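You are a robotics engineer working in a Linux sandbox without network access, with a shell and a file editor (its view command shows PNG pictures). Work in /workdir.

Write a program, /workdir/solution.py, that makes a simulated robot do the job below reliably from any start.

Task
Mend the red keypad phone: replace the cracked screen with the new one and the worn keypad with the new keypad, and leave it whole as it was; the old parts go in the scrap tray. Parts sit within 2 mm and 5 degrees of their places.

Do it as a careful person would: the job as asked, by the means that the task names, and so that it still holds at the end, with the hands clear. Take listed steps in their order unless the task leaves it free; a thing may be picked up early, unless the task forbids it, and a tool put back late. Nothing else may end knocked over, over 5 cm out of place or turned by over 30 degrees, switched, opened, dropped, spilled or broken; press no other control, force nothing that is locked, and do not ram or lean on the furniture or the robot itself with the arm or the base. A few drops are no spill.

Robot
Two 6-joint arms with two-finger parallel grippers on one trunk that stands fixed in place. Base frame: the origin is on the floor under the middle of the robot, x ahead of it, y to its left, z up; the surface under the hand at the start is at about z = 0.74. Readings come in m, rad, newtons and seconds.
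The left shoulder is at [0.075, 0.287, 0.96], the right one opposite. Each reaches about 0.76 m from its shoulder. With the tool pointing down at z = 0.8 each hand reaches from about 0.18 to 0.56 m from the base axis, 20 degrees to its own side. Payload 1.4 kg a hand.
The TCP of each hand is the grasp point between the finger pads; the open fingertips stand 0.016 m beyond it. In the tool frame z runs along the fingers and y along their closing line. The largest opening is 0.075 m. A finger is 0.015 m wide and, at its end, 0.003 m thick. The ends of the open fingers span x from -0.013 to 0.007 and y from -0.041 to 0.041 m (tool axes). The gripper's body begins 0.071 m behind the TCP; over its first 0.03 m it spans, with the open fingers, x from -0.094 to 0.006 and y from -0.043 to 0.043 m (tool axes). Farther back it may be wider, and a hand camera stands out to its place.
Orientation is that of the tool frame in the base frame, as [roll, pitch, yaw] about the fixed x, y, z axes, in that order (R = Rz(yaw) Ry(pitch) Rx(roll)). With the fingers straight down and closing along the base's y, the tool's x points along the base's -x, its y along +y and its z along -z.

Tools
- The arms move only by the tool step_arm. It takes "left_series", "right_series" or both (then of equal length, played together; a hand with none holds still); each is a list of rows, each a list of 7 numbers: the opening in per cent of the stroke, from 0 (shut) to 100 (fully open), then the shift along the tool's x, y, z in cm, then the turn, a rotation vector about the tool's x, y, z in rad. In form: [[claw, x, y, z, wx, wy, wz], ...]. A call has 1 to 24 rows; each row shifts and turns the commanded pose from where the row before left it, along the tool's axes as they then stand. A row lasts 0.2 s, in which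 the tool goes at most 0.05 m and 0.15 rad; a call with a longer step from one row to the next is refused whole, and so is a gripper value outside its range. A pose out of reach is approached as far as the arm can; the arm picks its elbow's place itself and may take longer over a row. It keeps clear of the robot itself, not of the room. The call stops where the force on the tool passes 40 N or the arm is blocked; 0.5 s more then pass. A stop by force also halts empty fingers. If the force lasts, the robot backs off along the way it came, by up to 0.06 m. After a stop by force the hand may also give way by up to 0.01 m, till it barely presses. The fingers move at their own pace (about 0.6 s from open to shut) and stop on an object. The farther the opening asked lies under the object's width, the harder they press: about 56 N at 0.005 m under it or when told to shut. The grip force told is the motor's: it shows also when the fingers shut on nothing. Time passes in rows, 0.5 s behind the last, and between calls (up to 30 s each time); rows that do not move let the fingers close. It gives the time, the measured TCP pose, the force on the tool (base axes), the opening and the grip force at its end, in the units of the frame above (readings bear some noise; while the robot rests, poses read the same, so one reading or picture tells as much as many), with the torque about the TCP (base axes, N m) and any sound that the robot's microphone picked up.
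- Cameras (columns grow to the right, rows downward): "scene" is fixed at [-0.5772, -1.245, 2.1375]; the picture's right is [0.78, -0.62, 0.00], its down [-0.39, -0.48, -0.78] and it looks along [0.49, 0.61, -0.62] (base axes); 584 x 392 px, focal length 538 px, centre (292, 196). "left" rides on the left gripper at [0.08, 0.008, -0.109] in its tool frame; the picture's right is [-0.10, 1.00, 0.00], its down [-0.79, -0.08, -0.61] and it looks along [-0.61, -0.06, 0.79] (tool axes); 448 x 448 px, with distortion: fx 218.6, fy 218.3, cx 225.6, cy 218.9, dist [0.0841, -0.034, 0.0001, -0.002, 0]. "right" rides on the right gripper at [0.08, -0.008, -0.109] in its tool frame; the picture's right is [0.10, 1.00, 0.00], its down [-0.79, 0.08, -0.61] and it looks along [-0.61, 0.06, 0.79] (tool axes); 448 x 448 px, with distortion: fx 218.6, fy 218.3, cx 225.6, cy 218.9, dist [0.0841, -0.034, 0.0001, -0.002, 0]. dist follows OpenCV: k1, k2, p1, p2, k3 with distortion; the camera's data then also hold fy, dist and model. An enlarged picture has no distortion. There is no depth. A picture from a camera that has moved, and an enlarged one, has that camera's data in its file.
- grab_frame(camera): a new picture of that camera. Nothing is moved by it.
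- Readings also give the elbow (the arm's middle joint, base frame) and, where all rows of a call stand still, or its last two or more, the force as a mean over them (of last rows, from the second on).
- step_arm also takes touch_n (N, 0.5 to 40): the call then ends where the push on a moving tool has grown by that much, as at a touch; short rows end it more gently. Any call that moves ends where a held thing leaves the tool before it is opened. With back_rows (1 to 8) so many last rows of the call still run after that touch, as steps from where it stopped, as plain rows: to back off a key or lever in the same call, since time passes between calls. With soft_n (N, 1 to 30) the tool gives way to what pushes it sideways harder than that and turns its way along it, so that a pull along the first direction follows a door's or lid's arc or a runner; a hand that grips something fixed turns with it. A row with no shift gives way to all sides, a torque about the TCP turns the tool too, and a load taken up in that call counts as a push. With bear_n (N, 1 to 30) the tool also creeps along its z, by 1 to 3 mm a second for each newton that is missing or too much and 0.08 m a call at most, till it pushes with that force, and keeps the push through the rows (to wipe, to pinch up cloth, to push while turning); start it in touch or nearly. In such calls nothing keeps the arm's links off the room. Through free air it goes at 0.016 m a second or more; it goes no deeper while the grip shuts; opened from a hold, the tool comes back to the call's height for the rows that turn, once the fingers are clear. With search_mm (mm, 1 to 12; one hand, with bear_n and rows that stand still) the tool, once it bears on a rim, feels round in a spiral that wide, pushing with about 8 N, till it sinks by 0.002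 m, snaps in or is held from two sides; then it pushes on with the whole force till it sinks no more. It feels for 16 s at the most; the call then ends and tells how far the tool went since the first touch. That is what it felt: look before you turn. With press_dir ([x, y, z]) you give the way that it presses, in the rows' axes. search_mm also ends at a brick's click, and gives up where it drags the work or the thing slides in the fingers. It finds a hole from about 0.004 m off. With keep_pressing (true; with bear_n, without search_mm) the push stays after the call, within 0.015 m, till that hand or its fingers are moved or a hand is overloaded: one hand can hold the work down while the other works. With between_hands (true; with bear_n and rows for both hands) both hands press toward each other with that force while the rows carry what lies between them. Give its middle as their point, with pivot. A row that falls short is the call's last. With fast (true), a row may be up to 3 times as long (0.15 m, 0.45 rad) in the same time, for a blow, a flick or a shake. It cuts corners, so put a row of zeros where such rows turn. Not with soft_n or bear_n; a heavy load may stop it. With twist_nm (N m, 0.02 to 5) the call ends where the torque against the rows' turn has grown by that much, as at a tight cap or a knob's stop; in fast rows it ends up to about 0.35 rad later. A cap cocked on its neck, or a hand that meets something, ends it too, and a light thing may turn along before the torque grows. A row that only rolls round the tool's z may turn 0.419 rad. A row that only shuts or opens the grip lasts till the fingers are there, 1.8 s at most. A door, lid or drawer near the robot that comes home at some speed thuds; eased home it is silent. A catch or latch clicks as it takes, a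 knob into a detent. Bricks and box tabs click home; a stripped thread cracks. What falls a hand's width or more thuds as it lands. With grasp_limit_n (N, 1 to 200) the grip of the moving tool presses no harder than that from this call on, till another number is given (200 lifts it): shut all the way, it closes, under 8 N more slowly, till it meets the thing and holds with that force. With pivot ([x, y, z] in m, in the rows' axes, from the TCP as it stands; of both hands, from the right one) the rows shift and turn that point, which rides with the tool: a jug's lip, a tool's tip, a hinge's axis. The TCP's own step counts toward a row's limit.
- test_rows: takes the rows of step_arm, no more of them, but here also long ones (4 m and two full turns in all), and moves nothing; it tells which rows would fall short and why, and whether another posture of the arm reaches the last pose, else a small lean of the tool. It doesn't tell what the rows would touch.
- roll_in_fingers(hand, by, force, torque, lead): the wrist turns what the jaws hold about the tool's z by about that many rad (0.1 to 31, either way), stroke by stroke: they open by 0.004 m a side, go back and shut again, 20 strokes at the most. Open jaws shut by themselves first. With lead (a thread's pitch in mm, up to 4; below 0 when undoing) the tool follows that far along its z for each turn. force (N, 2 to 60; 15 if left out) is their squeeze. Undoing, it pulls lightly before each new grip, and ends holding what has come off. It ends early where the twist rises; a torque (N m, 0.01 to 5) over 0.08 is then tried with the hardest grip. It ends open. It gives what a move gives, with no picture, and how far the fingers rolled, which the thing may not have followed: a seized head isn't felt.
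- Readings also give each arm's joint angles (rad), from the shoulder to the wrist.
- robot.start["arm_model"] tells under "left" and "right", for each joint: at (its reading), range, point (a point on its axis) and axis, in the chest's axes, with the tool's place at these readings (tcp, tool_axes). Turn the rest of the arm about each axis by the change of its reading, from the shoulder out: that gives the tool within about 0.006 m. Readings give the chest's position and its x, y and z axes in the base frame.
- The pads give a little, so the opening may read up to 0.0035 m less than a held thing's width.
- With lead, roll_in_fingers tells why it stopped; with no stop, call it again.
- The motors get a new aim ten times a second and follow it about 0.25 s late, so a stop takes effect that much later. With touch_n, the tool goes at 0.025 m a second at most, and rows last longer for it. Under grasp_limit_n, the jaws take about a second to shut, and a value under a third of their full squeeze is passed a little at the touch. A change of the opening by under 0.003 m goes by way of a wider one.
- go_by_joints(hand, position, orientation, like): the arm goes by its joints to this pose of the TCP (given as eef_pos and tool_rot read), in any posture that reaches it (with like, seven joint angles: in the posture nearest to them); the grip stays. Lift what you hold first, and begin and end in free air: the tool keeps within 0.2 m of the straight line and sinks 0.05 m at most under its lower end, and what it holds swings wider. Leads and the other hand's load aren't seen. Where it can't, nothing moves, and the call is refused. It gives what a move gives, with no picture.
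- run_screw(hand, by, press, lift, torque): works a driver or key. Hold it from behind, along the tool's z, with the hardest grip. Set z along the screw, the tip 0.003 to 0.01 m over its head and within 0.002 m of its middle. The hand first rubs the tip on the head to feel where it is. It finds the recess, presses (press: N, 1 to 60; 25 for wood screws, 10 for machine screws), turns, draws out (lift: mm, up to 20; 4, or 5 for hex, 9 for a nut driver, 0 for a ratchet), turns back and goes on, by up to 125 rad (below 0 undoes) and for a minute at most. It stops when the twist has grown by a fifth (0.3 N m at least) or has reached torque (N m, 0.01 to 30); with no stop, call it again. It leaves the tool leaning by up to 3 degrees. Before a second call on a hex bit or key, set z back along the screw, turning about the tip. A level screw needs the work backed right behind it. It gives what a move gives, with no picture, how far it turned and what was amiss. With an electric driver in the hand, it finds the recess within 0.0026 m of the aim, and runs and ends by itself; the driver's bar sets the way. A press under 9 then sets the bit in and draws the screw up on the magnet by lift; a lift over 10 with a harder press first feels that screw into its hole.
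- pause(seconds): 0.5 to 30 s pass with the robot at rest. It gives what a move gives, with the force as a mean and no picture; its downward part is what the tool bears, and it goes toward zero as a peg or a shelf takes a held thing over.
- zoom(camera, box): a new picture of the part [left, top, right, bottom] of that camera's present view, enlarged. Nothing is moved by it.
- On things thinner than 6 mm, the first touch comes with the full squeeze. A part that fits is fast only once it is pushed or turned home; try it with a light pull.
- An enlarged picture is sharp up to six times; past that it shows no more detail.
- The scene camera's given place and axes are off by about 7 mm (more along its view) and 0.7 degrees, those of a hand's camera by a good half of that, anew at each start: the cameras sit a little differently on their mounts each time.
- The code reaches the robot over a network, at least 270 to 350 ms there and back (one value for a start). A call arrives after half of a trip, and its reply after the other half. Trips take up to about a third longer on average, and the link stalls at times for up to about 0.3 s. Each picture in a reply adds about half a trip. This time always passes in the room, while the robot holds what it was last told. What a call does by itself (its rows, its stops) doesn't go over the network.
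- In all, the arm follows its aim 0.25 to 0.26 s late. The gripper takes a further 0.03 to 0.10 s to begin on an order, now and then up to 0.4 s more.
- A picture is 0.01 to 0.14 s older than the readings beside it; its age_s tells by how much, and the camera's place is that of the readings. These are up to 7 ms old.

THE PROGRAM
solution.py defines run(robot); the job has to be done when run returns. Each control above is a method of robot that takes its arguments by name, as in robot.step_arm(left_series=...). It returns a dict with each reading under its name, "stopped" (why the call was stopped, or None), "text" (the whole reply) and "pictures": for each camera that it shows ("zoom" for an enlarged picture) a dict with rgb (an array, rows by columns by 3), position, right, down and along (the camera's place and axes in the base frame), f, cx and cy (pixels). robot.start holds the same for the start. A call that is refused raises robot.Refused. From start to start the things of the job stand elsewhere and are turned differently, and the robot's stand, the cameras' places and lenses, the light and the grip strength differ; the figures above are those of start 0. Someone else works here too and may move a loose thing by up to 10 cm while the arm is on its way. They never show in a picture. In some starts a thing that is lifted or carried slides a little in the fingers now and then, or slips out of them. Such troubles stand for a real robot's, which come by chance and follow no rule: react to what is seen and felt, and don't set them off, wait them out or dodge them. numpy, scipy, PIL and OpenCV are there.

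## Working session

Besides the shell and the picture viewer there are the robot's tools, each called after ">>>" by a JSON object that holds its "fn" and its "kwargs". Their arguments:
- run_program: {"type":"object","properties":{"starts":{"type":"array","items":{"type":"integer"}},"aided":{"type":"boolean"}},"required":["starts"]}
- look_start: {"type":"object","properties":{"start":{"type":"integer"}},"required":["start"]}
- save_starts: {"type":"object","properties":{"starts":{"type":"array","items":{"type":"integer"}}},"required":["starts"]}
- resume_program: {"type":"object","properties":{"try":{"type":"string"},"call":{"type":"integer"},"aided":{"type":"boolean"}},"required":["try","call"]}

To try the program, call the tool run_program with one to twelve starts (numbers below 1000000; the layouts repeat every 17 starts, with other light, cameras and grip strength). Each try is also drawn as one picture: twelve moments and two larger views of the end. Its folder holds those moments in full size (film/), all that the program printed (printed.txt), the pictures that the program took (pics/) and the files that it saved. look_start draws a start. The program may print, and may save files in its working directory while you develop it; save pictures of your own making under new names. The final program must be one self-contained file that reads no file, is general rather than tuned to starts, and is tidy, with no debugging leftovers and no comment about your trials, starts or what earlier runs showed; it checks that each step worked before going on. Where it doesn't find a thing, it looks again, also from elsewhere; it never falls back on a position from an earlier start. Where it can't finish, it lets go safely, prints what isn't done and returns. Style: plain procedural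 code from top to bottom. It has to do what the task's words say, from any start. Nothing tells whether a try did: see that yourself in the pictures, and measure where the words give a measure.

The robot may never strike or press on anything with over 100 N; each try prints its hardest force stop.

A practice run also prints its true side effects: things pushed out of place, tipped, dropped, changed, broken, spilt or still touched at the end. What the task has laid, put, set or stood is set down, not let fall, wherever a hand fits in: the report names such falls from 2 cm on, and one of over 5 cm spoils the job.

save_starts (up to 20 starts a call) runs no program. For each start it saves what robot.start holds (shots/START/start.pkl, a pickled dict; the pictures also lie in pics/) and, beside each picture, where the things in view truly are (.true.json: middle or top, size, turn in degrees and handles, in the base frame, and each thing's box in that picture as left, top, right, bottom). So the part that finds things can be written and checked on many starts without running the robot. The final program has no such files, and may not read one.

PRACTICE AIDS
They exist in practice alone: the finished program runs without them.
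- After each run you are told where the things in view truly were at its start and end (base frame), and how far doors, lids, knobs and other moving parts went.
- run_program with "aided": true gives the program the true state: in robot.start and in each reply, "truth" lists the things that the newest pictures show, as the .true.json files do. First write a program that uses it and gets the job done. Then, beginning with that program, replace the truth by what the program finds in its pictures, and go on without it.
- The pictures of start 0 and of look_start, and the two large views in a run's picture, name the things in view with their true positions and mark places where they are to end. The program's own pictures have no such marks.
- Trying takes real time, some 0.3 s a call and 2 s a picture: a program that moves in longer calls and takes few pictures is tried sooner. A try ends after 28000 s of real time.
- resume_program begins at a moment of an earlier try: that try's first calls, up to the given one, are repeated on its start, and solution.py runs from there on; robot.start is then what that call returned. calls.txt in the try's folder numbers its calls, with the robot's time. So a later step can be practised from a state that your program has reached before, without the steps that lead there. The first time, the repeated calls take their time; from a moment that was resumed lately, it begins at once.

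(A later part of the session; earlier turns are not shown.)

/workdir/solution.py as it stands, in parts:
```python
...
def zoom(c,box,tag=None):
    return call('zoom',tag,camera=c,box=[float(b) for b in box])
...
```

```bash
cd /workdir; mkdir -p src; cat > src/a_geom.py <<'E'
"""Mend the keypad phone: cover off, old parts to the scrap tray, new parts in, cover on.

The arms are soft and their readings are some degrees off, so every grasp and every fit is steered by
the hand cameras: outline models of the fingers, the vice and the parts are fitted to the pictures.
Poses are 4 x 4 matrices in metres. A thing's own frame has its origin under its middle, x toward the
phone's screen end and z up. Outlines are written in millimetres.
"""
import itertools

import cv2
import numpy as np
from numpy.linalg import inv, norm
from scipy.ndimage import gaussian_filter1d
from scipy.spatial.transform import Rotation

MM = 0.001
DEG = np.pi / 180
TABLE_Z = 0.74


# ---------------------------------------------------------------- poses

def frame(x=0.0, y=0.0, z=0.0, yaw=0.0):
    c, s = np.cos(yaw), np.sin(yaw)
    return np.array([[c, -s, 0, x], [s, c, 0, y], [0, 0, 1, z], [0, 0, 0, 1.0]])


def apply(pose, points):
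    return np.asarray(points) @ pose[:3, :3].T + pose[:3, 3]


def gap(goal, pose):
    """The shift and the turn, in base axes, that lead from pose to goal."""
    return np.r_[goal[:3, 3] - pose[:3, 3], Rotation.from_matrix(goal[:3, :3] @ pose[:3, :3].T).as_rotvec()]


def moved(pose, step):
    result = pose.copy()
    result[:3, :3] = Rotation.from_rotvec(step[3:]).as_matrix() @ pose[:3, :3]
    result[:3, 3] += step[:3]
    return result


def raised(pose, height):
    return frame(z=height) @ pose


def yaw_of(pose):
    return np.arctan2(-pose[0, 1], pose[1, 1])


def tilt_of(pose):
    return np.arccos(np.clip(pose[2, 2], -1, 1))


def levelled(pose, z):
    return frame(pose[0, 3], pose[1, 3], z, yaw_of(pose))


def corners(pose, low, high):
    return apply(pose, np.array(list(itertools.product(*zip(low, high)))) * MM)


E
cat > src/b_models.py <<'E'
# ---------------------------------------------------------------- what the things look like

MAT, PLATE, YELLOW, DARK = (95, 135, 155), (68, 70, 74), (175, 138, 38), (35, 34, 34)
RED, TAN, WHITE, SILVER = (150, 42, 46), (175, 157, 110), (210, 208, 202), (180, 183, 185)
GLASS, DEAD_GLASS, ORANGE = (108, 122, 108), (78, 86, 76), (210, 140, 34)
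BOARD, TRAY, TABLE = (60, 118, 152), (185, 65, 38), (155, 153, 146)
RED_KEY, GREEN_KEY = (180, 62, 55), (80, 146, 82)


def sides(which, x0, x1, y0, y1, z, inner, outer, trim=1.5, seen=0):
    """Edges of a level rectangle: near, far, right, left. With seen = 1 an edge counts only when the
    camera is on its inner side, with seen = -1 only when it is on its outer side."""
    edges = {"n": ((x0, y0 + trim, z), (x0, y1 - trim, z), (-1, 0, 0)),
             "f": ((x1, y0 + trim, z), (x1, y1 - trim, z), (1, 0, 0)),
             "r": ((x0 + trim, y0, z), (x1 - trim, y0, z), (0, -1, 0)),
             "l": ((x0 + trim, y1, z), (x1 - trim, y1, z), (0, 1, 0))}
    return [edges[k] + (inner, outer, seen) for k in which]


def outline(edges, solids=(), grey=0.4):
    """Cuts edges into short pieces, each with the step in colour that is expected across it.
    Brightness counts only by the share 'grey', so that shadows do not pass for edges."""
    rows = []
    for start, end, outward, inner, outer, seen in edges:
        along = np.subtract(end, start)
        count = int(np.clip(round(norm(along) / 4), 1, 14))
        for t in (np.arange(count) + 0.5) / count:
            place = np.r_[start + t * along, along * min(0.5 / count, 3 / norm(along)), outward] * MM
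            rows.append(np.r_[place, np.log(np.add(outer, 20.0) / np.add(inner, 20.0)), seen])
    rows = np.array(rows)
    mix = np.eye(3) - (1 - grey) / 3
    return {"at": rows[:, :3], "half": rows[:, 3:6], "outward": rows[:, 6:9], "step": rows[:, 9:12] @ mix,
            "seen": rows[:, 12], "solids": solids, "mix": mix}


def finger_outline(opening):
    lines = [((5.6, 2.92, 14), (5.6, 6.91, -9), (0, 1, 0)), ((5.6, 8.39, -14), (5.6, 21.26, -45), (0, 1, 0)),
             ((-6.5, -0.12, 16), (-36.5, 1, -18.8), (0, -1, 0)), ((4, 0, 15.7), (-4, -0.12, 15.7), (0, -1, 0)),
             ((5.7, 0.3, 15), (5.7, 1.3, 15), (0.86, 0, 0.5))]
    edges = []
    for mirror in ((1, 1, 1), (1, -1, 1)):
        for start, end, outward in lines:
            ends = (np.array([start, end]) + (0, opening / MM / 2, 0)) * mirror
            edges.append((*ends, np.multiply(outward, mirror), (50, 50, 50), (110, 125, 130), 0))
    return outline(edges, grey=1.0)


PLATE_EDGES = sides("nrl", -95, 95, -60, 60, 8.8, PLATE, MAT, 12, 1)
VICE_EDGES = (sides("f", -95, 95.3, -60, 60, 8.8, PLATE, MAT, 12, 1)
              + sides("frl", -68.3, -56.45, -26.05, 26.05, 25.75, YELLOW, PLATE, seen=1)
              + sides("frl", 56.45, 68.2, -26.05, 26.05, 25.75, YELLOW, PLATE, seen=1)
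              + sides("f", 77.8, 89.05, -25.15, 25.15, 10.3, WHITE, PLATE))
COVER_EDGES = (sides("nfrl", -55.9, 55.9, -23.96, 23.96, 0.2, RED, DARK, 10, -1)
               + sides("nfrl", -56.2, 56.2, -23.85, 23.85, 7.25, RED, PLATE, 10, 1)
               + sides("nfrl", 11.93, 43.75, -16.3, 16.3, 8, DEAD_GLASS, RED, 2, -1)
               + sides("nfrl", -48.05, -2.85, -18.1, 18.1, 8, TAN, RED, 2, -1))
KEYS_IN_COVER = sides("nfrl", -47.65, -2.85, -18.06, 18.06, 7.72, TAN, RED, 2, 1)


def shifted(edges, by):
    return [(np.add(edge[0], by), np.add(edge[1], by)) + edge[2:] for edge in edges]


SHUT_EDGES = VICE_EDGES + shifted(COVER_EDGES + KEYS_IN_COVER, (0, 0, 29))


E
cat > src/c_vision.py <<'E'
# ---------------------------------------------------------------- fitting outlines to pictures

def camera_pose(shot):
    pose = frame(*shot["position"])
    pose[:3, :3] = Rotation.from_matrix(np.c_[shot["right"], shot["down"], shot["along"]]).as_matrix()
    return pose


def new_picture(shot, eye):
    return {"rgb": shot["rgb"].astype(np.float32), "eye": eye, "f": shot["f"], "solids": [],
            "centre": np.array([shot["cx"], shot["cy"]]) - 0.5, "free": np.ones(shot["rgb"].shape[:2], np.float32)}


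def project(picture, points):
    local = apply(inv(picture["eye"]), points)
    return local[..., :2] / np.maximum(local[..., 2:], 1e-3) * picture["f"] + picture["centre"]


def sample(image, pixels):
    flat = pixels.astype(np.float32).reshape(len(pixels), -1, 2)
    return cv2.remap(image, flat[..., 0], flat[..., 1], cv2.INTER_LINEAR).reshape(pixels.shape[:-1] + image.shape[2:])


def in_sight(picture, model, pose):
    """Which pieces of an outline face the camera with nothing solid in between."""
    eye = picture["eye"][:3, 3]
    clear = ((apply(inv(pose), eye) - model["at"]) * model["outward"]).sum(1) * model["seen"] <= 0
    for owner, box in [(pose, box) for box in model["solids"]] + picture["solids"]:
        start = apply(inv(owner) @ pose, model["at"])
        cuts = (np.array(box)[:, None] * MM - start) / (apply(inv(owner), eye) - start + 1e-12)
        clear &= np.maximum(cuts.min(0).max(1), 0) > cuts.max(0).min(1)
    return clear


def scan_edges(picture, model, pose, reach):
    """Looks across each piece, 'reach' pixels to either side, for the expected step in colour."""
    pixels = project(picture, apply(pose, model["at"]))
    along = project(picture, apply(pose, model["at"] + model["half"])) - pixels
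    normal = along[:, ::-1] * (1, -1) / np.maximum(norm(along, axis=1, keepdims=True), 1e-9)
    outward = project(picture, apply(pose, model["at"] + model["outward"])) - pixels
    normal *= np.sign((outward * normal).sum(1, keepdims=True))
    offsets = np.arange(-reach - 5, reach + 6)
    grid = (pixels[:, None, None] + offsets[:, None, None] * normal[:, None, None]
            + np.linspace(-0.85, 0.85, 7)[:, None] * along[:, None, None])
    colour = sample(picture["rgb"], grid).mean(2)
    free = sample(picture["free"], grid).min(2) > 0.99
    free = free[:, 8:-2] & free[:, 5:-5] & free[:, 2:-8] & in_sight(picture, model, pose)[:, None]

    size = norm(model["step"], axis=1, keepdims=True)
    way = model["step"] / size
    tone = np.log(colour + 20) @ model["mix"]
    step = tone[:, 7:-3] - tone[:, 3:-7]
    height = (step * way[:, None]).sum(2)
    likeness = height / (norm(step, axis=2) + 1e-6)
    score = np.sqrt(np.clip(height / size / 0.7 - 0.1, 0, 1)) * np.clip((likeness - 0.5) / 0.35, 0, 1)

    slope = (gaussian_filter1d(colour, 0.9, axis=1, order=1) * (way @ model["mix"])[:, None]).sum(2)
    before, here, after = slope[:, 4:-6], slope[:, 5:-5], slope[:, 6:-4]
    peak = (here >= before) & (here > after)
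    where = offsets[5:-5] + peak * 0.5 * (before - after) / np.minimum(before - 2 * here + after, -1e-9)
    return pixels, normal, score * peak * free, where, free[:, reach]


def sensitivity(picture, model, pose, normal):
    """Where the pieces lie in the picture, and how far they move across for a change of pose."""
    points = apply(pose, model["at"])
    pixels = project(picture, points)
    by_shift = np.stack([((project(picture, points + d) - pixels) * normal).sum(1) / 1e-5 for d in np.eye(3) * 1e-5], 1)
    return pixels, np.c_[by_shift, np.cross(points - pose[:3, 3], by_shift)]


def fit(picture, model, guess, shift, rise, tilt, turn):
    """Fits an outline whose pose may be off the guess by about these amounts.
    Returns the pose and the share of the visible outline that the picture bears out."""
    scale = picture["f"] / norm(guess[:3, 3] - picture["eye"][:3, 3])
    prior = 1 / np.array([shift, shift, rise, tilt, tilt, turn]) ** 2
    span = abs(model["at"][:, :2]).max()
    reach = int(scale * (1.5 * shift + turn * span)) + 4
    _, normal, score, _, _ = scan_edges(picture, model, guess, reach)
    _, rates = sensitivity(picture, model, guess, normal)
    pitch = max(shift / 12, 0.7 / scale)
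    shifts = np.arange(-shift, shift + pitch / 2, pitch)
    turns = np.linspace(-turn, turn, 2 * int(turn * span / pitch / 1.5) + 3)
    steps = np.stack(np.meshgrid(shifts, shifts, 0, 0, 0, turns), -1).reshape(-1, 6)
    score = cv2.dilate(score.astype(np.float32), np.ones((1, 1 + 2 * round(0.7 * pitch * scale)), np.uint8))
    score = gaussian_filter1d(score, max(1, pitch * scale), axis=1)
    rows = np.arange(len(rates))
    votes = score[rows, np.clip(np.rint(steps @ rates.T).astype(int) + reach, 0, 2 * reach)].sum(1)
    pose = moved(guess, steps[np.argmax(votes * (1 - 0.04 * steps ** 2 @ prior))])

    for blur in np.geomspace(2.5 * max(1, pitch * scale), 1, 4):
        scanned, normal, score, where, visible = scan_edges(picture, model, pose, int(3 * blur) + 2)
        for _ in range(3):
            pixels, rates = sensitivity(picture, model, pose, normal)
            misses = where - ((pixels - scanned) * normal).sum(1, keepdims=True)
            merits = score * np.exp(-0.5 * (misses / (1.5 * blur)) ** 2)
            miss, merit = misses[rows, merits.argmax(1)], merits.max(1)
            weight = merit / (1 + (miss / blur) ** 2) / (0.7 * blur) ** 2
            pose = moved(pose, np.linalg.solve(rates.T * weight @ rates + np.diag(prior),
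                                               rates.T @ (weight * miss) - prior * gap(pose, guess)))
    found = (merit > 0.2) & (abs(miss) < 1.5)
    DEV_fit(picture, model, pose, found, visible, guess, (shift, rise, tilt, turn))  # DEV
    return pose, found.sum() / max(visible.sum(), 0.25 * len(visible))


E
cat > src/d_arm.py <<'E'
# ---------------------------------------------------------------- moving an arm

JOINTS = [0, 1, 3, 4, 5, 6]
STROKE = 0.075
HEEL = np.array([4.1, 0, 14.1]) * MM  # middle of the fingertips' rounded back corner, in the tool frame
HEEL_RADIUS = 1.9 * MM
SLACK = np.array([0.010, 0.036, 0.022, 0.024, 0.022, 0.015])  # how far a sliding joint trails its command
JERK = np.array([0.002, 0.0025, 0.0035, 0.003, 0.002, 0.0025])  # scatter of where a joint comes to rest


def new_hand(robot, side):
    start = robot.start
    model, chest = start["arm_model"][side], np.array(start["chest position"])
    home = frame(*(model["tcp"] + chest))
    home[:3, :3] = Rotation.from_matrix(np.transpose(model["tool_axes"])).as_matrix()
    hand = {key: np.array(model[key], float)[JOINTS] for key in ("at", "axis", "point", "range")}
    hand["axis"] /= norm(hand["axis"], axis=1, keepdims=True)
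    hand["point"] += chest
    hand.update(robot=robot, side=side, home=home, aim=hand["at"].copy(), grip=STROKE, slack=SLACK.copy(),
                sag=np.zeros(6), offset=np.zeros(3), twist=np.eye(4), lens=start["pictures"][side],
                mount=inv(home) @ camera_pose(start["pictures"][side]))
    take_reading(hand, start)
    return hand


def forward(hand, angles):
    """The tool's pose as the motors would read it at these joint angles, and its Jacobian."""
    pose, axes, points = np.eye(4), [], []
    turns = Rotation.from_rotvec(hand["axis"] * (angles - hand["at"])[:, None]).as_matrix()
    for axis, point, turn in zip(hand["axis"], hand["point"], turns):
        axes.append(pose[:3, :3] @ axis)
        points.append(apply(pose, point))
        link = frame(*(point - turn @ point))
        link[:3, :3] = turn
        pose = pose @ link
    pose = pose @ hand["home"]
    return pose, np.c_[np.cross(axes, pose[:3, 3] - points), axes].T


def solve(hand, tool, angles):
    """Joint angles that truly bring the tool to this pose, and whether the arm reaches it with ease."""
    goal = frame(*-hand["offset"]) @ tool @ inv(hand["twist"])
    low, high = hand["range"].T + [[0.07], [-0.07]]
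    low[2] = 0.5  # the elbow stays bent
    for _ in range(40):
        pose, jacobian = forward(hand, angles)
        miss = gap(goal, pose)
        if abs(miss).max() < 1e-6:
            return angles, True
        step = np.linalg.solve(jacobian.T @ jacobian + 1e-6 * np.eye(6), jacobian.T @ miss)
        angles = np.clip(angles + step * min(1, 0.4 / abs(step).max()), low, high)
    return angles, False


def take_reading(hand, reply):
    side = hand["side"]
    pose = frame(*reply[side + "_eef_pos"])
    pose[:3, :3] = Rotation.from_euler("xyz", reply[side + "_tool_rot"]).as_matrix()
    angles = np.array(reply[side + "_joint angles"])[JOINTS]
    by_joints, jacobian = forward(hand, angles)
    weighted = jacobian.T * [16, 16, 16, 1, 1, 1]
    hand["angles"] = angles + np.linalg.solve(weighted @ jacobian + np.eye(6), weighted @ gap(pose, by_joints))
    hand["read"] = forward(hand, hand["angles"])[0]
    hand["tool"] = frame(*hand["offset"]) @ hand["read"] @ hand["twist"]
    hand["opening"] = reply[side + "_opening"]


def correct_reading(hand, seen, known):
    """A thing known to be at one pose was seen at another: the difference is the error of the readings."""
    hand["tool"] = known @ inv(seen) @ hand["tool"]
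    hand["offset"] = hand["tool"][:3, 3] - hand["read"][:3, 3]
    hand["twist"][:3, :3] = hand["read"][:3, :3].T @ hand["tool"][:3, :3]


def send(hand, aims, **options):
    """Leads the arm's command through these joint angles, one row for each unless the step is too long."""
    rows, last = [], forward(hand, hand["aim"])[0]
    for aim in aims:
        pose = forward(hand, aim)[0]
        whole = gap(pose, last)
        count = int(max(norm(whole[:3]) / 0.049, norm(whole[3:]) / 0.148)) + 1
        for _ in range(count):
            shift, turn = whole.reshape(2, 3) / count @ last[:3, :3]
            rows.append([float(v) for v in (100 * hand["grip"] / STROKE, *(100 * shift), *turn)])
            last = moved(last, whole / count)
    hand["aim"] = aims[-1]
    for first in range(0, len(rows), 24):
        reply = hand["robot"].step_arm(**{hand["side"] + "_series": rows[first:first + 24]}, **options)
        take_reading(hand, reply)
        if reply["stopped"]:
            hand["aim"] = hand["angles"].copy()
            break
    DEV_send(hand, reply, len(rows))  # DEV
    return reply


def follow(hand, path, rest=1):
    """Takes the joints along a path. Each one's command leads it by its slack, which is learnt on the way."""
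    aims, aim, last, way = [], hand["aim"], hand["angles"], np.zeros(6)
    for angles in path:
        moves = abs(angles - last) > 0.001
        way = np.where(moves, np.sign(angles - last), way)
        aim = np.where(moves, angles + hand["sag"] + way * hand["slack"], aim)
        if not aims:
            aims.append(np.where(moves, aim - (angles - last), aim))
        aims.append(aim)
        last = np.where(moves, angles, last)
    reply = send(hand, aims + [aim] * rest)
    return way, reply


def learn_slack(hand, way):
    surprise = abs(way) * (hand["aim"] - hand["angles"] - hand["sag"] - way * hand["slack"])
    usual = np.clip(surprise, -0.012, 0.012)
    hand["sag"] += surprise - 0.7 * usual
    hand["slack"] = np.clip(hand["slack"] + 0.25 * way * usual, 0.3 * SLACK, 2 * SLACK)


def line(hand, start, goal, angles, pace):
    whole = gap(goal, start)
    count = int(max(norm(whole[:3]) / pace, norm(whole[3:]) / (4 * pace))) + 1
    shares = np.arange(1, count + 1) / count
    if count > 1 or norm(whole[:3]) > 4 * MM:
        shares = np.sin(np.arange(1, count + 3) / (count + 2) * np.pi / 2) ** 2
    path = []
    for share in shares:
        angles, reached = solve(hand, moved(start, whole * share), angles)
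        path.append(angles)
    return path, reached


def move(hand, *goals, pace=0.025, free=True):
    """Moves the tool in straight lines through the goals, by about 'pace' a row."""
    path, start = [hand["angles"]], hand["tool"]
    for goal in goals:
        leg, reached = line(hand, start, goal, path[-1], pace)
        if not reached:
            raise RuntimeError("the %s hand does not reach %s" % (hand["side"], goal[:3, 3].round(3)))
        path, start = path + leg, goal
    way, reply = follow(hand, path[1:])
    if free and not reply["stopped"]:
        learn_slack(hand, way)
    return reply


def nudge(hand, miss, point, tolerance):
    """Cuts a small miss at a point that rides with the tool. A joint that moves at all comes to rest a
    little at random, so only those joints move that gain more than they scatter."""
    jacobian = forward(hand, hand["angles"])[1]
    jacobian[:3] += np.cross(jacobian[3:].T, point - hand["tool"][:3, 3]).T
    jacobian, miss = jacobian / tolerance[:, None], miss / tolerance
    plans = []
    for chosen in itertools.product((0, 1), repeat=6):
        if any(chosen):
            step = np.linalg.lstsq(jacobian * chosen, miss, rcond=None)[0] * chosen
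            scatter = (JERK + 0.08 * abs(step)) * chosen
            plans.append((norm(jacobian @ step - miss) ** 2 + norm(jacobian * scatter) ** 2, tuple(step)))
    step = np.array(min(plans)[1])
    before = hand["angles"]  # DEV
    way, reply = follow(hand, [hand["angles"] + step])
    learn_slack(hand, way)
    DEV_nudge(hand, step, before)  # DEV


def set_grip(hand, opening, **options):
    hand["grip"] = opening
    return send(hand, [hand["aim"]] * 2, **options)


def stance(x, z, lean):
    """The tool's pose in a thing's frame, leaning forward, with the fingertips' lowest points at x and z."""
    pose = np.eye(4)
    pose[:3, :3] = Rotation.from_euler("y", np.pi - lean).as_matrix()
    pose[:3, 3] = (x, 0, z + HEEL_RADIUS) - pose[:3, :3] @ HEEL
    return pose


# ---------------------------------------------------------------- looking with a hand's camera

def snap(hand, points, hide_fingers=True):
    """An enlarged picture that holds these points."""
    lens, eye = hand["lens"], hand["tool"] @ hand["mount"]
    size = len(lens["rgb"])
    pixels = np.clip(project(new_picture(lens, eye), points), 0, size)
    half = np.clip(np.ptp(pixels, axis=0).max() / 2 + 6, size / 10, size / 2)
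    middle = np.clip((pixels.min(0) + pixels.max(0)) / 2, half, size - half)
    box = [float(v) for v in np.r_[middle - half, middle + half]]
    picture = new_picture(hand["robot"].zoom(camera=hand["side"], box=box)["pictures"]["zoom"], eye)
    if hide_fingers:
        tip = [(x, y, 16) for x in (6, -6) for y in (0, 3)]
        knee = [(6, 0, -12), (6, 7.5, -12), (-33, 0, -12), (-33, 7.5, -12)]
        root = [(x, y, -62) for x in (6, -88) for y in (0, 30)]
        hulls = [(np.array(part) * MM + (0, hand["opening"] / 2, 0)) * (1, mirror, 1)
                 for part in (tip + knee, knee + root) for mirror in (1, -1)]
        for hull in hulls + [corners(np.eye(4), (-94, -75, -110), (7, 75, -60))]:
            polygon = cv2.convexHull(np.clip(project(picture, apply(hand["tool"], hull)), -9000, 9000).astype(np.int32))
            cv2.fillConvexPoly(picture["free"], polygon, 0)
            cv2.polylines(picture["free"], [polygon], True, 0, 3)
    DEV_snap(hand, picture)  # DEV
    return picture


def find_mount(hand):
    """Finds how the camera truly sits on the hand, from the outline of the open fingers."""
    model = finger_outline(STROKE)
    picture = snap(hand, corners(hand["tool"], (0, -60, -25), (10, 60, 22)), hide_fingers=False)
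    seen, _ = fit(picture, model, hand["tool"], 12 * MM, 6 * MM, 0.4 * DEG, 0.4 * DEG)
    seen, share = fit(picture, model, moved(hand["tool"], gap(seen, hand["tool"]) * [1, 1, 1, 0, 0, 0]),
                      4 * MM, 4 * MM, 0.4 * DEG, 0.4 * DEG)
    if share > 0.85:
        hand["mount"] = inv(seen) @ picture["eye"]
    return share > 0.85


E
cat > src/dev.py <<'E'

# ======== DEV ========
import pickle, time, traceback, os
np.set_printoptions(precision=1, suppress=True, linewidth=220)
DEV = dict(pics=[], fits=[], sends=[], nudges=[], n=0, truth={}, t=0, verbose=False)
def say(*a):
    print(f"[{DEV['n']} {DEV['t']:.0f}s]", *a)
def DEV_fit(picture, model, pose, found, visible, guess, prior):
    picture.setdefault('fits', []).append(dict(model=model, pose=pose, found=found, visible=visible, guess=guess, prior=prior, eye=picture['eye'], solids=list(picture['solids'])))
def DEV_snap(hand, picture):
    picture.update(n=DEV['n'], side=hand['side'], tool=hand['tool'].copy(), opening=hand['opening'], truth=dict(DEV['truth']), tag=DEV.get('tag'), eye0=picture['eye'].copy())
    DEV['pics'].append(picture)
    for p in DEV['pics'][:-6]:
        if p['rgb'].dtype != np.uint8: p['rgb'] = p['rgb'].astype(np.uint8); p['free'] = p['free'].astype(np.uint8)
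KNOWN = ('left', 'right', 'chest', 't:')
def DEV_send(hand, reply, rows):
    s = hand['side']
    DEV['sends'].append(dict(n=DEV['n'], side=s, aim=hand['aim'].copy(), angles=hand['angles'].copy(), tool=hand['tool'].copy(), F=reply[s + '_wrist_force'], op=hand['opening'], sag=hand['sag'].copy(), slack=hand['slack'].copy()))
    extra = [l for l in reply['text'].split('\n') if not l.startswith(KNOWN)]
    if extra or reply['stopped']: say('REPLY', extra, reply['stopped'])
    if DEV['verbose']: say('   send', s, rows, 'heel', apply(hand['tool'], HEEL) * 1e3, 'lag', (hand['aim'] - hand['angles']) * 1e3, 'F', reply[s + '_wrist_force'], 'op', hand['opening'], reply[s + '_grip_force'])
def DEV_nudge(hand, step, before):
    DEV['nudges'].append(dict(n=DEV['n'], step=step, got=hand['angles'] - before, lag=hand['aim'] - hand['angles']))
class Spy:
    def __init__(self, robot):
        self.robot = robot; self.start = robot.start; self.Refused = robot.Refused; self.note(robot.start)
    def note(self, r):
        DEV['t'] = r.get('t', DEV['t'])
        for t in r.get('truth') or []: DEV['truth'][t['name']] = t
    def __getattr__(self, name):
        def f(**kw):
            r = getattr(self.robot, name)(**kw); DEV['n'] += 1; self.note(r); return r
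        return f
def true_pose(name):
    t = DEV['truth'][name]; return frame(t['centre'][0], t['centre'][1], t['foot_top_z'][0], (t['yaw'] + 90) * DEG)
def scene_zoom(robot, X, k=6):
    sc = DEV.setdefault('scene', robot.start['pictures'].get('scene'))
    u = project(new_picture(sc, camera_pose(sc)), X); w, h = 292 / k, 196 / k
    u = np.clip(u, [w, h], [584 - w, 392 - h])
    robot.zoom(camera='scene', box=[float(v) for v in (u[0] - w, u[1] - h, u[0] + w, u[1] + h)])
_run = run
def run(robot):
    t0 = time.time(); c0 = time.process_time()
    try: _run(Spy(robot))
    except Exception: print(traceback.format_exc())
    finally:
        for p in DEV['pics']: p['rgb'] = cv2.imencode('.png', p['rgb'].astype(np.uint8))[1]; p['free'] = cv2.imencode('.png', p['free'].astype(np.uint8))[1]
        DEV.pop('scene', None); pickle.dump(DEV, open('dev.pkl', 'wb'))
        print(' ' * 2000); say('real', round(time.time() - t0), 'cpu', round(time.process_time() - c0))
E
cat > build.sh <<'E'
#!/bin/bash
# build.sh dev [main.py] | final
cd /workdir
if [ "$1" = final ]; then cat src/[a-h]_*.py | grep -v '# DEV$' > solution.py
else cat src/[a-h]_*.py $2 src/dev.py > solution.py; fi
python3 -c "import ast;ast.parse(open('solution.py').read())"
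E
cat > x1.py <<'E'
def servo(hand, vice, model, goal, tol, tries=8, solids=()):
    tol = np.array(tol) * [MM, MM, MM, DEG, DEG, DEG]
    for k in range(tries):
        pic = snap(hand, corners(vice, (-72, -35, 20), (100, 35, 30)))
        pic['solids'] = [(vice, b) for b in solids]
        seen, q = fit(pic, model, vice, 6 * MM, 4 * MM, 2 * DEG, 2 * DEG)
        seen, q = fit(pic, model, seen, 2 * MM, 3 * MM, 2 * DEG, 1 * DEG)
        assert q > 0.55, q
        correct_reading(hand, seen, vice)
        H = frame(*HEEL)
        miss = gap(goal @ H, hand['tool'] @ H)
        say('q', round(q, 2), 'corr', gap(seen, vice) * 1e3, 'miss', miss * 1e3)
        if (abs(miss) < tol).all(): return True
        nudge(hand, miss, apply(hand['tool'], HEEL), tol)
        n = DEV['nudges'][-1]; say('      step', n['step'] * 1e3, 'got', n['got'] * 1e3, 'lag', n['lag'] * 1e3)
def run(robot):
    L, R = new_hand(robot, 'left'), new_hand(robot, 'right')
    vice = true_pose('phone vice'); lean = 15 * DEG if vice[0, 3] < 0.45 else 25 * DEG
    scene_zoom(robot, true_pose('new keypad')[:3, 3])
    move(R, frame(0.3, -0.3, 0.9) @ stance(0, 0, lean))
    move(L, frame(0.3, 0.2, 0.9) @ stance(0, 0, lean))
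    say('mount', find_mount(L), find_mount(R))
    shut = outline(SHUT_EDGES); B = [((-54, -22.5, 20), (54, 22.5, 28))]
    move(L, vice @ stance(0, 0.08, lean))
    pic = snap(L, corners(vice, (-110, -70, 0), (110, 70, 30)))
    seen, q = fit(pic, outline(SHUT_EDGES + PLATE_EDGES), vice, 25 * MM, 15 * MM, 4 * DEG, 6 * DEG); say(q, gap(seen, vice) * 1e3)
    correct_reading(L, seen, vice)
    rng = np.random.default_rng(1)
    for i in range(4):
        g = vice @ frame(*(rng.normal(size=3) * 0.005)) @ stance(0, 0.06, lean)
        move(L, g); servo(L, vice, shut, g, [0.4, 0.4, 0.7, 0.8, 1.5, 0.6], solids=B); say('---')
    L['grip'] = 0.062
    g = vice @ stance(-0.003, 0.0315, lean)
    move(L, raised(g, 0.002)); servo(L, vice, shut, g, [2, 1, 0.6, 0.8, 2, 1], solids=B)
    X = apply(vice, (0, 0, 0.035)); scene_zoom(robot, X)
    DEV['verbose'] = True
    set_grip(L, 0); scene_zoom(robot, X); snap(L, corners(vice, (-72, -35, 20), (100, 35, 30)))
    z0 = L['tool'][2, 3]; start = L['tool']; q0 = L['angles']
    for h in range(5, 80, 5):
        q, _ = solve(L, raised(start, h * MM), q0)
        send(L, [q + L['sag'] + np.sign(q - q0) * L['slack']]); scene_zoom(robot, X)
        if L['tool'][2, 3] > z0 + 0.02: break
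    DEV['tag'] = 'held cover'; snap(L, corners(vice, (-72, -35, 20), (100, 35, 50)))
    park = vice @ frame(0, 0.11, -0.029)
    move(L, raised(g, 0.025), raised(park @ inv(vice) @ g, 0.054)); snap(L, corners(park, (-72, -100, 20), (100, 35, 90)))
    move(L, raised(park @ inv(vice) @ g, -0.003), pace=0.012, free=False); snap(L, corners(park, (-72, -100, 20), (100, 35, 40)))
    set_grip(L, 0.062); move(L, raised(L['tool'], 0.07)); DEV['tag'] = 'parked'; snap(L, corners(park, (-72, -100, 20), (100, 35, 40)))
    DEV['verbose'] = False; DEV['tag'] = 'open'; L['grip'] = STROKE
    for x, yaw, ln in ((0.03, 0, 15), (0, 0, 35), (0.01, -45, 20), (0.0, -90, 20), (0.03, -120, 0), (0.01, 30, 25)):
        move(L, vice @ frame(yaw=yaw * DEG) @ stance(x, 0.07, ln * DEG), pace=0.035)
        snap(L, corners(vice, (-72, -35, 20), (80, 35, 30)))
E
./build.sh dev x1.py
```

```text
bash: ./build.sh: Permission denied
```

>>> {"fn": "run_program", "kwargs": {"starts": [13,12], "aided": true}}

```text
start 13: the program ran to its end; ended at 138 s after 111 calls; force stops 0; side effects: none; picture: runs/006_start13/film.png
truly, at the start (base frame, m): new screen middle [0.407, -0.269, 0.755], turned -80.0 degrees; new keypad middle [0.32, -0.284, 0.757], turned -80.0 degrees; keypad phone body middle [0.355, -0.04, 0.766], turned -90.0 degrees; red front cover middle [0.355, -0.04, 0.773], turned -90.0 degrees; cracked screen middle [0.38, -0.04, 0.772], turned -90.0 degrees; worn keypad middle [0.329, -0.04, 0.773], turned -90.0 degrees; mend scrap top [0.341, 0.273, 0.744], turned -107.0 degrees; phone vice middle [0.355, -0.04, 0.753], turned -90.0 degrees; scrap tray middle [0.341, 0.273, 0.752], turned -107.0 degrees; spares board middle [0.359, -0.277, 0.746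], turned -80.0 degrees; leaflet middle [0.618, -0.063, 0.873], turned -95.0 degrees; green cloth middle [0.615, 0.288, 0.757], its own corners [[0.62, 0.396, 0.741], [0.656, 0.274, 0.748], [0.607, 0.235, 0.783], [0.536, 0.371, 0.741]], 35% lying open
truly, at the end (base frame, m): new screen middle [0.407, -0.269, 0.755], turned -80.0 degrees; new keypad middle [0.32, -0.284, 0.757], turned -80.0 degrees; keypad phone body middle [0.355, -0.04, 0.766], turned -90.0 degrees; red front cover middle [0.355, -0.04, 0.773], turned -90.0 degrees; cracked screen middle [0.38, -0.04, 0.772], turned -90.0 degrees; worn keypad middle [0.329, -0.04, 0.773], turned -90.0 degrees; mend scrap top [0.341, 0.273, 0.744], turned -107.0 degrees; phone vice middle [0.355, -0.04, 0.753], turned -90.0 degrees; spares board middle [0.359, -0.277, 0.746], turned -80.0 degrees; scrap tray middle [0.341, 0.273, 0.752], turned -107.0 degrees; leaflet middle [0.618, -0.063, 0.873], turned -95.0 degrees; orange cloth middle [0.619, -0.371, 0.757], its own corners [[0.601, -0.398, 0.741], [0.632, -0.461, 0.741], [0.639, -0.432, 0.767], [0.612, -0.385, 0.8]], 16% lying open; green cloth middle [0.615, 0.288, 0.757], its own corners [[0.62, 0.396, 0.741], [0.656, 0.274, 0.748], [0.607, 0.235, 0.783], [0.536, 0.371, 0.741]], 35% lying open
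 -1.74] F [-6.6, -0.6, -0.7] op 0.075 None
 right t 51.0 cmd [ 0.3935 -0.2714  0.8254] err mm [-8.9 -0.5 -5.9] deg [-0.95  3.81 -0.69] F [4.4, 1.2, -1.7] op 0.075 None
 right t 55.1 cmd [ 0.4044 -0.2761  0.8263] err mm [-0.1  0.5  3.3] deg [-0.67 -1.28 -1.62] F [-6.1, 1.4, 0.1] op 0.075 None
 right t 61.1 cmd [ 0.4021 -0.2632  0.8263] err mm [0.8 0.5 3.4] deg [ 1.17 -0.74  1.86] F [-4.1, -2.1, -1.1] op 0.075 None
 right t 65.1 cmd [ 0.275 -0.14   0.85 ] err mm [ 1.9 -3.8 -7.1] deg [-1.18 -0.22 -1.24] F [1.9, 0.6, -2.0] op 0.075 None
 right t 66.2 cmd [ 0.275 -0.14   0.85 ] err mm [ 1.7 -3.7 -7. ] deg [-1.12 -0.11 -0.78] F [1.8, 0.3, -2.4] op 0.075 None
 right t 67.9 cmd [ 0.275 -0.14   0.85 ] err mm [ 1.8 -3.7 -6.9] deg [-1.12 -0.11 -0.78] F [0.4, -0.1, -1.9] op 0.038 None
 right t 69.7 cmd [ 0.275 -0.14   0.85 ] err mm [ 1.8 -3.6 -6.8] deg [-1.12 -0.11 -0.78] F [0.4, 1.5, -2.0] op 0.011 None
 right t 72.2 cmd [ 0.355 -0.04   0.83 ] err mm [-7.7 -5.6  4.7] deg [0.25 1.71 0.67] F [-2.7, -4.2, -0.1] op 0.011 None
 right t 107.3 cmd [ 0.3  -0.3   0.95] err mm [ 3.5 -2.2 -9.9] deg [-1.29  0.14 -1.87] F [0.3, 0.4, -2.4] op 0.011 None
 left t 108.7 cmd [0.3484 0.273  0.8498] err mm [-6.6  6.   6.6] deg [ 0.5   1.32 -0.61] F [-0.9, 1.1, 1.0] op 0.075 None
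 left t 111.0 cmd [0.3203 0.273  0.8295] err mm [-10.5   0.8  -4.6] deg [-0.16  3.97 -0.8 ] F [3.6, 1.9, -1.0] op 0.075 None
 left t 114.6 cmd [0.3341 0.261  0.831 ] err mm [ 0.2 -1.   0.3] deg [-1.22 -0.7  -1.85] F [-3.6, 1.9, 0.3] op 0.075 None
 left t 120.1 cmd [0.3341 0.285  0.831 ] err mm [-1.6  1.1  0.2] deg [ 1.12 -0.87  2.  ] F [-3.6, -1.8, 0.1] op 0.075 None
 left t 123.1 cmd [ 0.355  -0.0193  0.8505] err mm [8.8 0.5 6.9] deg [-0.94 -2.97 -0.06] F [-4.1, 4.4, -0.8] op 0.075 None
 left t 126.6 cmd [ 0.3404 -0.0254  0.8505] err mm [ -2.6   4.  -12. ] deg [ 1.48  2.37 -1.56] F [4.4, -3.9, -1.0] op 0.075 None
 left t 130.1 cmd [ 0.3411 -0.04    0.852 ] err mm [ 1.4 -0.3  5.5] deg [-1.76 -0.15 -1.82] F [-2.8, 6.5, -0.6] op 0.075 None
 left t 132.7 cmd [0.275 0.06  0.85 ] err mm [  4.1  -2.  -10. ] deg [ 1.48 -1.3   1.14] F [2.0, -4.0, -1.0] op 0.075 None
 left t 133.8 cmd [0.275 0.06  0.85 ] err mm [ 2.4 -2.9 -9.7] deg [ 1.01 -0.68  0.73] F [3.6, -3.9, -0.9] op 0.075 None
 left t 135.5 cmd [0.275 0.06  0.85 ] err mm [ 2.1 -2.5 -9.6] deg [ 1.13 -0.62  0.67] F [2.0, -3.5, -1.8] op 0.038 None
 left t 137.2 cmd [0.275 0.06  0.85 ] err mm [ 2.2 -2.5 -9.5] deg [ 1.13 -0.62  0.67] F [2.7, -3.6, -1.8] op 0.011 None

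start 12: the program ran to its end; ended at 135 s after 111 calls; force stops 0; side effects: none; picture: runs/006_start12/film.png
truly, at the start (base frame, m): new screen middle [0.438, -0.082, 0.755], turned -106.0 degrees; new keypad middle [0.354, -0.058, 0.757], turned -106.0 degrees; keypad phone body middle [0.455, 0.11, 0.766], turned -90.0 degrees; red front cover middle [0.455, 0.11, 0.773], turned -90.0 degrees; cracked screen middle [0.481, 0.11, 0.772], turned -90.0 degrees; worn keypad middle [0.43, 0.11, 0.773], turned -90.0 degrees; mend scrap top [0.458, 0.386, 0.744], turned -91.0 degrees; spares board middle [0.392, -0.069, 0.746], turned -106.0 degrees; phone vice middle [0.455, 0.11, 0.753], turned -90.0 degrees; scrap tray middle [0.458, 0.386, 0.752], turned -91.0 degrees; leaflet middle [0.691, 0.101, 0.873], turned -85.0 degrees
truly, at the end (base frame, m): new screen middle [0.438, -0.082, 0.755], turned -106.0 degrees; new keypad middle [0.354, -0.058, 0.757], turned -106.0 degrees; keypad phone body middle [0.455, 0.11, 0.766], turned -90.0 degrees; red front cover middle [0.455, 0.11, 0.773], turned -90.0 degrees; cracked screen middle [0.481, 0.11, 0.772], turned -90.0 degrees; worn keypad middle [0.43, 0.11, 0.773], turned -90.0 degrees; mend scrap top [0.458, 0.386, 0.744], turned -91.0 degrees; phone vice middle [0.455, 0.11, 0.753], turned -90.0 degrees; scrap tray middle [0.458, 0.386, 0.752], turned -91.0 degrees; spares board middle [0.392, -0.069, 0.746], turned -106.0 degrees; leaflet middle [0.691, 0.101, 0.873], turned -85.0 degrees; green cloth middle [0.715, 0.438, 0.757], its own corners [[0.72, 0.546, 0.741], [0.756, 0.424, 0.748], [0.707, 0.385, 0.783], [0.636, 0.521, 0.741]], 35% lying open
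28] F [-4.8, -1.4, 0.7] op 0.075 None
 right t 48.6 cmd [ 0.4248 -0.0782  0.8254] err mm [-74.  -94.8  34.6] deg [0.36 2.89 1.7 ] F [4.2, 1.3, -0.6] op 0.075 None
 right t 52.4 cmd [ 0.4326 -0.0872  0.8263] err mm [-65.9 -95.6  40.9] deg [-0.05 -2.1  -1.32] F [-4.2, -0.2, -0.3] op 0.075 None
 right t 58.5 cmd [ 0.4362 -0.0747  0.8263] err mm [-66.4 -94.1  40.8] deg [ 1.51 -0.98  2.06] F [-3.1, -3.3, 0.2] op 0.075 None
 right t 63.0 cmd [0.375 0.01  0.85 ] err mm [-62.8 -98.9  41.1] deg [ 0.18 -2.58 -1.29] F [-3.9, -2.3, -1.2] op 0.075 None
 right t 64.0 cmd [0.375 0.01  0.85 ] err mm [-63.5 -99.1  41.6] deg [ 0.31 -2.41 -0.37] F [-3.3, -3.7, -0.1] op 0.075 None
 right t 65.9 cmd [0.375 0.01  0.85 ] err mm [-63.7 -98.9  40.8] deg [ 0.2  -2.12 -0.37] F [-3.4, -3.6, -1.1] op 0.038 None
 right t 67.6 cmd [0.375 0.01  0.85 ] err mm [-63.7 -98.7  40.9] deg [ 0.2  -2.12 -0.26] F [-3.1, -3.5, -0.7] op 0.011 None
 right t 69.8 cmd [0.455 0.11  0.83 ] err mm [-74.1 -98.5  47.1] deg [0.97 1.03 1.37] F [-3.5, -4.1, -0.1] op 0.011 None
 right t 105.5 cmd [ 0.3  -0.3   0.95] err mm [-64.  -99.   32.8] deg [-1.48 -1.47 -1.31] F [-2.8, 2.1, -2.7] op 0.011 None
 left t 107.5 cmd [0.4654 0.386  0.8498] err mm [-0.6 -0.9  2. ] deg [ 0.78 -0.97  0.73] F [-5.1, -1.9, -2.0] op 0.075 None
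 left t 109.8 cmd [0.4373 0.386  0.8295] err mm [-14.3  -3.6 -11.5] deg [-0.33  4.72  0.65] F [5.0, 1.0, -1.0] op 0.075 None
 left t 113.3 cmd [0.4511 0.374  0.831 ] err mm [ 1.8 -0.4  3.4] deg [-0.42 -1.72 -1.69] F [-6.3, -1.0, 0.0] op 0.075 None
 left t 118.7 cmd [0.4511 0.398  0.831 ] err mm [0.2 0.1 3.7] deg [ 1.11 -0.63  1.81] F [-5.4, -2.2, 0.0] op 0.075 None
 left t 121.4 cmd [0.455  0.1307 0.8505] err mm [3.8 0.4 4.8] deg [ 0.15 -2.53 -0.65] F [-4.7, 0.7, -0.8] op 0.075 None
 left t 124.7 cmd [0.4404 0.1246 0.8505] err mm [-3.6  0.5 -9.8] deg [ 0.35  2.37 -1.8 ] F [6.1, -1.4, 0.0] op 0.075 None
 left t 128.1 cmd [0.4411 0.11   0.852 ] err mm [ 1.8 -1.   4. ] deg [-1.33 -1.07 -1.9 ] F [-5.6, 2.8, -0.2] op 0.075 None
 left t 130.6 cmd [0.375 0.21  0.85 ] err mm [ 9.5 -0.8 -9.5] deg [ 1.25 -1.02  1.31] F [5.3, -1.1, -1.2] op 0.075 None
 left t 131.6 cmd [0.375 0.21  0.85 ] err mm [ 6.7 -0.8 -9.3] deg [ 0.72 -0.28  0.49] F [3.5, -2.0, -0.8] op 0.075 None
 left t 133.3 cmd [0.375 0.21  0.85 ] err mm [ 6.3 -0.7 -9.3] deg [ 0.72 -0.23  0.49] F [4.2, -1.7, -1.0] op 0.038 None
 left t 134.9 cmd [0.375 0.21  0.85 ] err mm [ 6.  -0.9 -9. ] deg [ 0.72 -0.23  0.49] F [5.4, -1.5, -1.1] op 0.011 None
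```

```bash
cd /workdir; cat runs/006_start13/printed.txt | tr -s ' ' | cut -c1-200
```

```text
 left t 1.7 cmd [0.3 0.3 0.95] err mm [-3. -0.7 0. ] deg [0.86 1.62 2.37] F [4.1, 0.1, 0.6] op 0.075 None
 right t 3.8 cmd [ 0.3624 -0.04 0.8708] err mm [-7.6 -5.8 4. ] deg [0.2 1.61 0.72] F [-4.3, -4.9, -1.3] op 0.075 None
 right t 6.2 cmd [ 0.3481 -0.04 0.8529] err mm [-7.9 -4.4 -7.1] deg [-1.3 3.87 0.83] F [4.4, 3.9, -0.4] op 0.075 None
 right t 8.9 cmd [ 0.3212 -0.04 0.8457] err mm [ -7.5 -4.7 -10. ] deg [-2.07 3.61 1.19] F [3.0, 3.1, -1.3] op 0.075 None
 right t 12.5 cmd [ 0.3404 -0.0546 0.8505] err mm [-0.9 -0.3 -1.9] deg [ 0.15 -0.94 -2.08] F [-3.7, -2.2, -1.0] op 0.075 None
 right t 16.0 cmd [ 0.355 -0.0607 0.8505] err mm [0.4 0.5 2.7] deg [ 0.08 -1.43 -1.88] F [-5.1, -2.7, -0.4] op 0.075 None
 right t 19.4 cmd [ 0.355 -0.0399 0.8532] err mm [-0.2 1.7 4.3] deg [ 1.78 0.03 -2.12] F [-4.4, -4.2, -0.5] op 0.075 None
 right t 27.7 cmd [ 0.343 -0.0331 0.852 ] err mm [-3.2 -3.1 -8.1] deg [0.14 1.43 1.63] F [-1.5, -2.6, -1.2] op 0.075 None
 right t 31.2 cmd [ 0.337 -0.281 0.8266] err mm [7.5 1. 2.7] deg [-1.12 -2.37 -2.55] F [-0.5, 0.9, 0.8] op 0.075 None
 right t 34.0 cmd [ 0.3065 -0.2864 0.8274] err mm [-7.5 -0.8 -2.8] deg [-0.87 3.01 -0.66] F [3.4, 1.5, -0.6] op 0.075 None
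 right t 38.0 cmd [ 0.3174 -0.2911 0.8283] err mm [-0.8 -0.9 -0.1] deg [-0.8 -0.83 -1.59] F [-4.0, 1.7, 0.1] op 0.075 None
 right t 44.1 cmd [ 0.3151 -0.2782 0.8283] err mm [-1.7 0.5 -0.2] deg [ 1. -0.53 1.99] F [-3.7, -1.9, -0.5] op 0.075 None
 right t 48.2 cmd [ 0.424 -0.266 0.825] err mm [ 5.5 -2.1 3.8] deg [-0.82 -2.34 -1.74] F [-6.6, -0.6, -0.7] op 0.075 None
 right t 51.0 cmd [ 0.3935 -0.2714 0.8254] err mm [-8.9 -0.5 -5.9] deg [-0.95 3.81 -0.69] F [4.4, 1.2, -1.7] op 0.075 None
 right t 55.1 cmd [ 0.4044 -0.2761 0.8263] err mm [-0.1 0.5 3.3] deg [-0.67 -1.28 -1.62] F [-6.1, 1.4, 0.1] op 0.075 None
 right t 61.1 cmd [ 0.4021 -0.2632 0.8263] err mm [0.8 0.5 3.4] deg [ 1.17 -0.74 1.86] F [-4.1, -2.1, -1.1] op 0.075 None
 right t 65.1 cmd [ 0.275 -0.14 0.85 ] err mm [ 1.9 -3.8 -7.1] deg [-1.18 -0.22 -1.24] F [1.9, 0.6, -2.0] op 0.075 None
 right t 66.2 cmd [ 0.275 -0.14 0.85 ] err mm [ 1.7 -3.7 -7. ] deg [-1.12 -0.11 -0.78] F [1.8, 0.3, -2.4] op 0.075 None
 right t 67.9 cmd [ 0.275 -0.14 0.85 ] err mm [ 1.8 -3.7 -6.9] deg [-1.12 -0.11 -0.78] F [0.4, -0.1, -1.9] op 0.038 None
 right t 69.7 cmd [ 0.275 -0.14 0.85 ] err mm [ 1.8 -3.6 -6.8] deg [-1.12 -0.11 -0.78] F [0.4, 1.5, -2.0] op 0.011 None
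 right t 72.2 cmd [ 0.355 -0.04 0.83 ] err mm [-7.7 -5.6 4.7] deg [0.25 1.71 0.67] F [-2.7, -4.2, -0.1] op 0.011 None
 right t 107.3 cmd [ 0.3 -0.3 0.95] err mm [ 3.5 -2.2 -9.9] deg [-1.29 0.14 -1.87] F [0.3, 0.4, -2.4] op 0.011 None
 left t 108.7 cmd [0.3484 0.273 0.8498] err mm [-6.6 6. 6.6] deg [ 0.5 1.32 -0.61] F [-0.9, 1.1, 1.0] op 0.075 None
 left t 111.0 cmd [0.3203 0.273 0.8295] err mm [-10.5 0.8 -4.6] deg [-0.16 3.97 -0.8 ] F [3.6, 1.9, -1.0] op 0.075 None
 left t 114.6 cmd [0.3341 0.261 0.831 ] err mm [ 0.2 -1. 0.3] deg [-1.22 -0.7 -1.85] F [-3.6, 1.9, 0.3] op 0.075 None
 left t 120.1 cmd [0.3341 0.285 0.831 ] err mm [-1.6 1.1 0.2] deg [ 1.12 -0.87 2. ] F [-3.6, -1.8, 0.1] op 0.075 None
 left t 123.1 cmd [ 0.355 -0.0193 0.8505] err mm [8.8 0.5 6.9] deg [-0.94 -2.97 -0.06] F [-4.1, 4.4, -0.8] op 0.075 None
 left t 126.6 cmd [ 0.3404 -0.0254 0.8505] err mm [ -2.6 4. -12. ] deg [ 1.48 2.37 -1.56] F [4.4, -3.9, -1.0] op 0.075 None
 left t 130.1 cmd [ 0.3411 -0.04 0.852 ] err mm [ 1.4 -0.3 5.5] deg [-1.76 -0.15 -1.82] F [-2.8, 6.5, -0.6] op 0.075 None
 left t 132.7 cmd [0.275 0.06 0.85 ] err mm [ 4.1 -2. -10. ] deg [ 1.48 -1.3 1.14] F [2.0, -4.0, -1.0] op 0.075 None
 left t 133.8 cmd [0.275 0.06 0.85 ] err mm [ 2.4 -2.9 -9.7] deg [ 1.01 -0.68 0.73] F [3.6, -3.9, -0.9] op 0.075 None
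 left t 135.5 cmd [0.275 0.06 0.85 ] err mm [ 2.1 -2.5 -9.6] deg [ 1.13 -0.62 0.67] F [2.0, -3.5, -1.8] op 0.038 None
 left t 137.2 cmd [0.275 0.06 0.85 ] err mm [ 2.2 -2.5 -9.5] deg [ 1.13 -0.62 0.67] F [2.7, -3.6, -1.8] op 0.011 None
```

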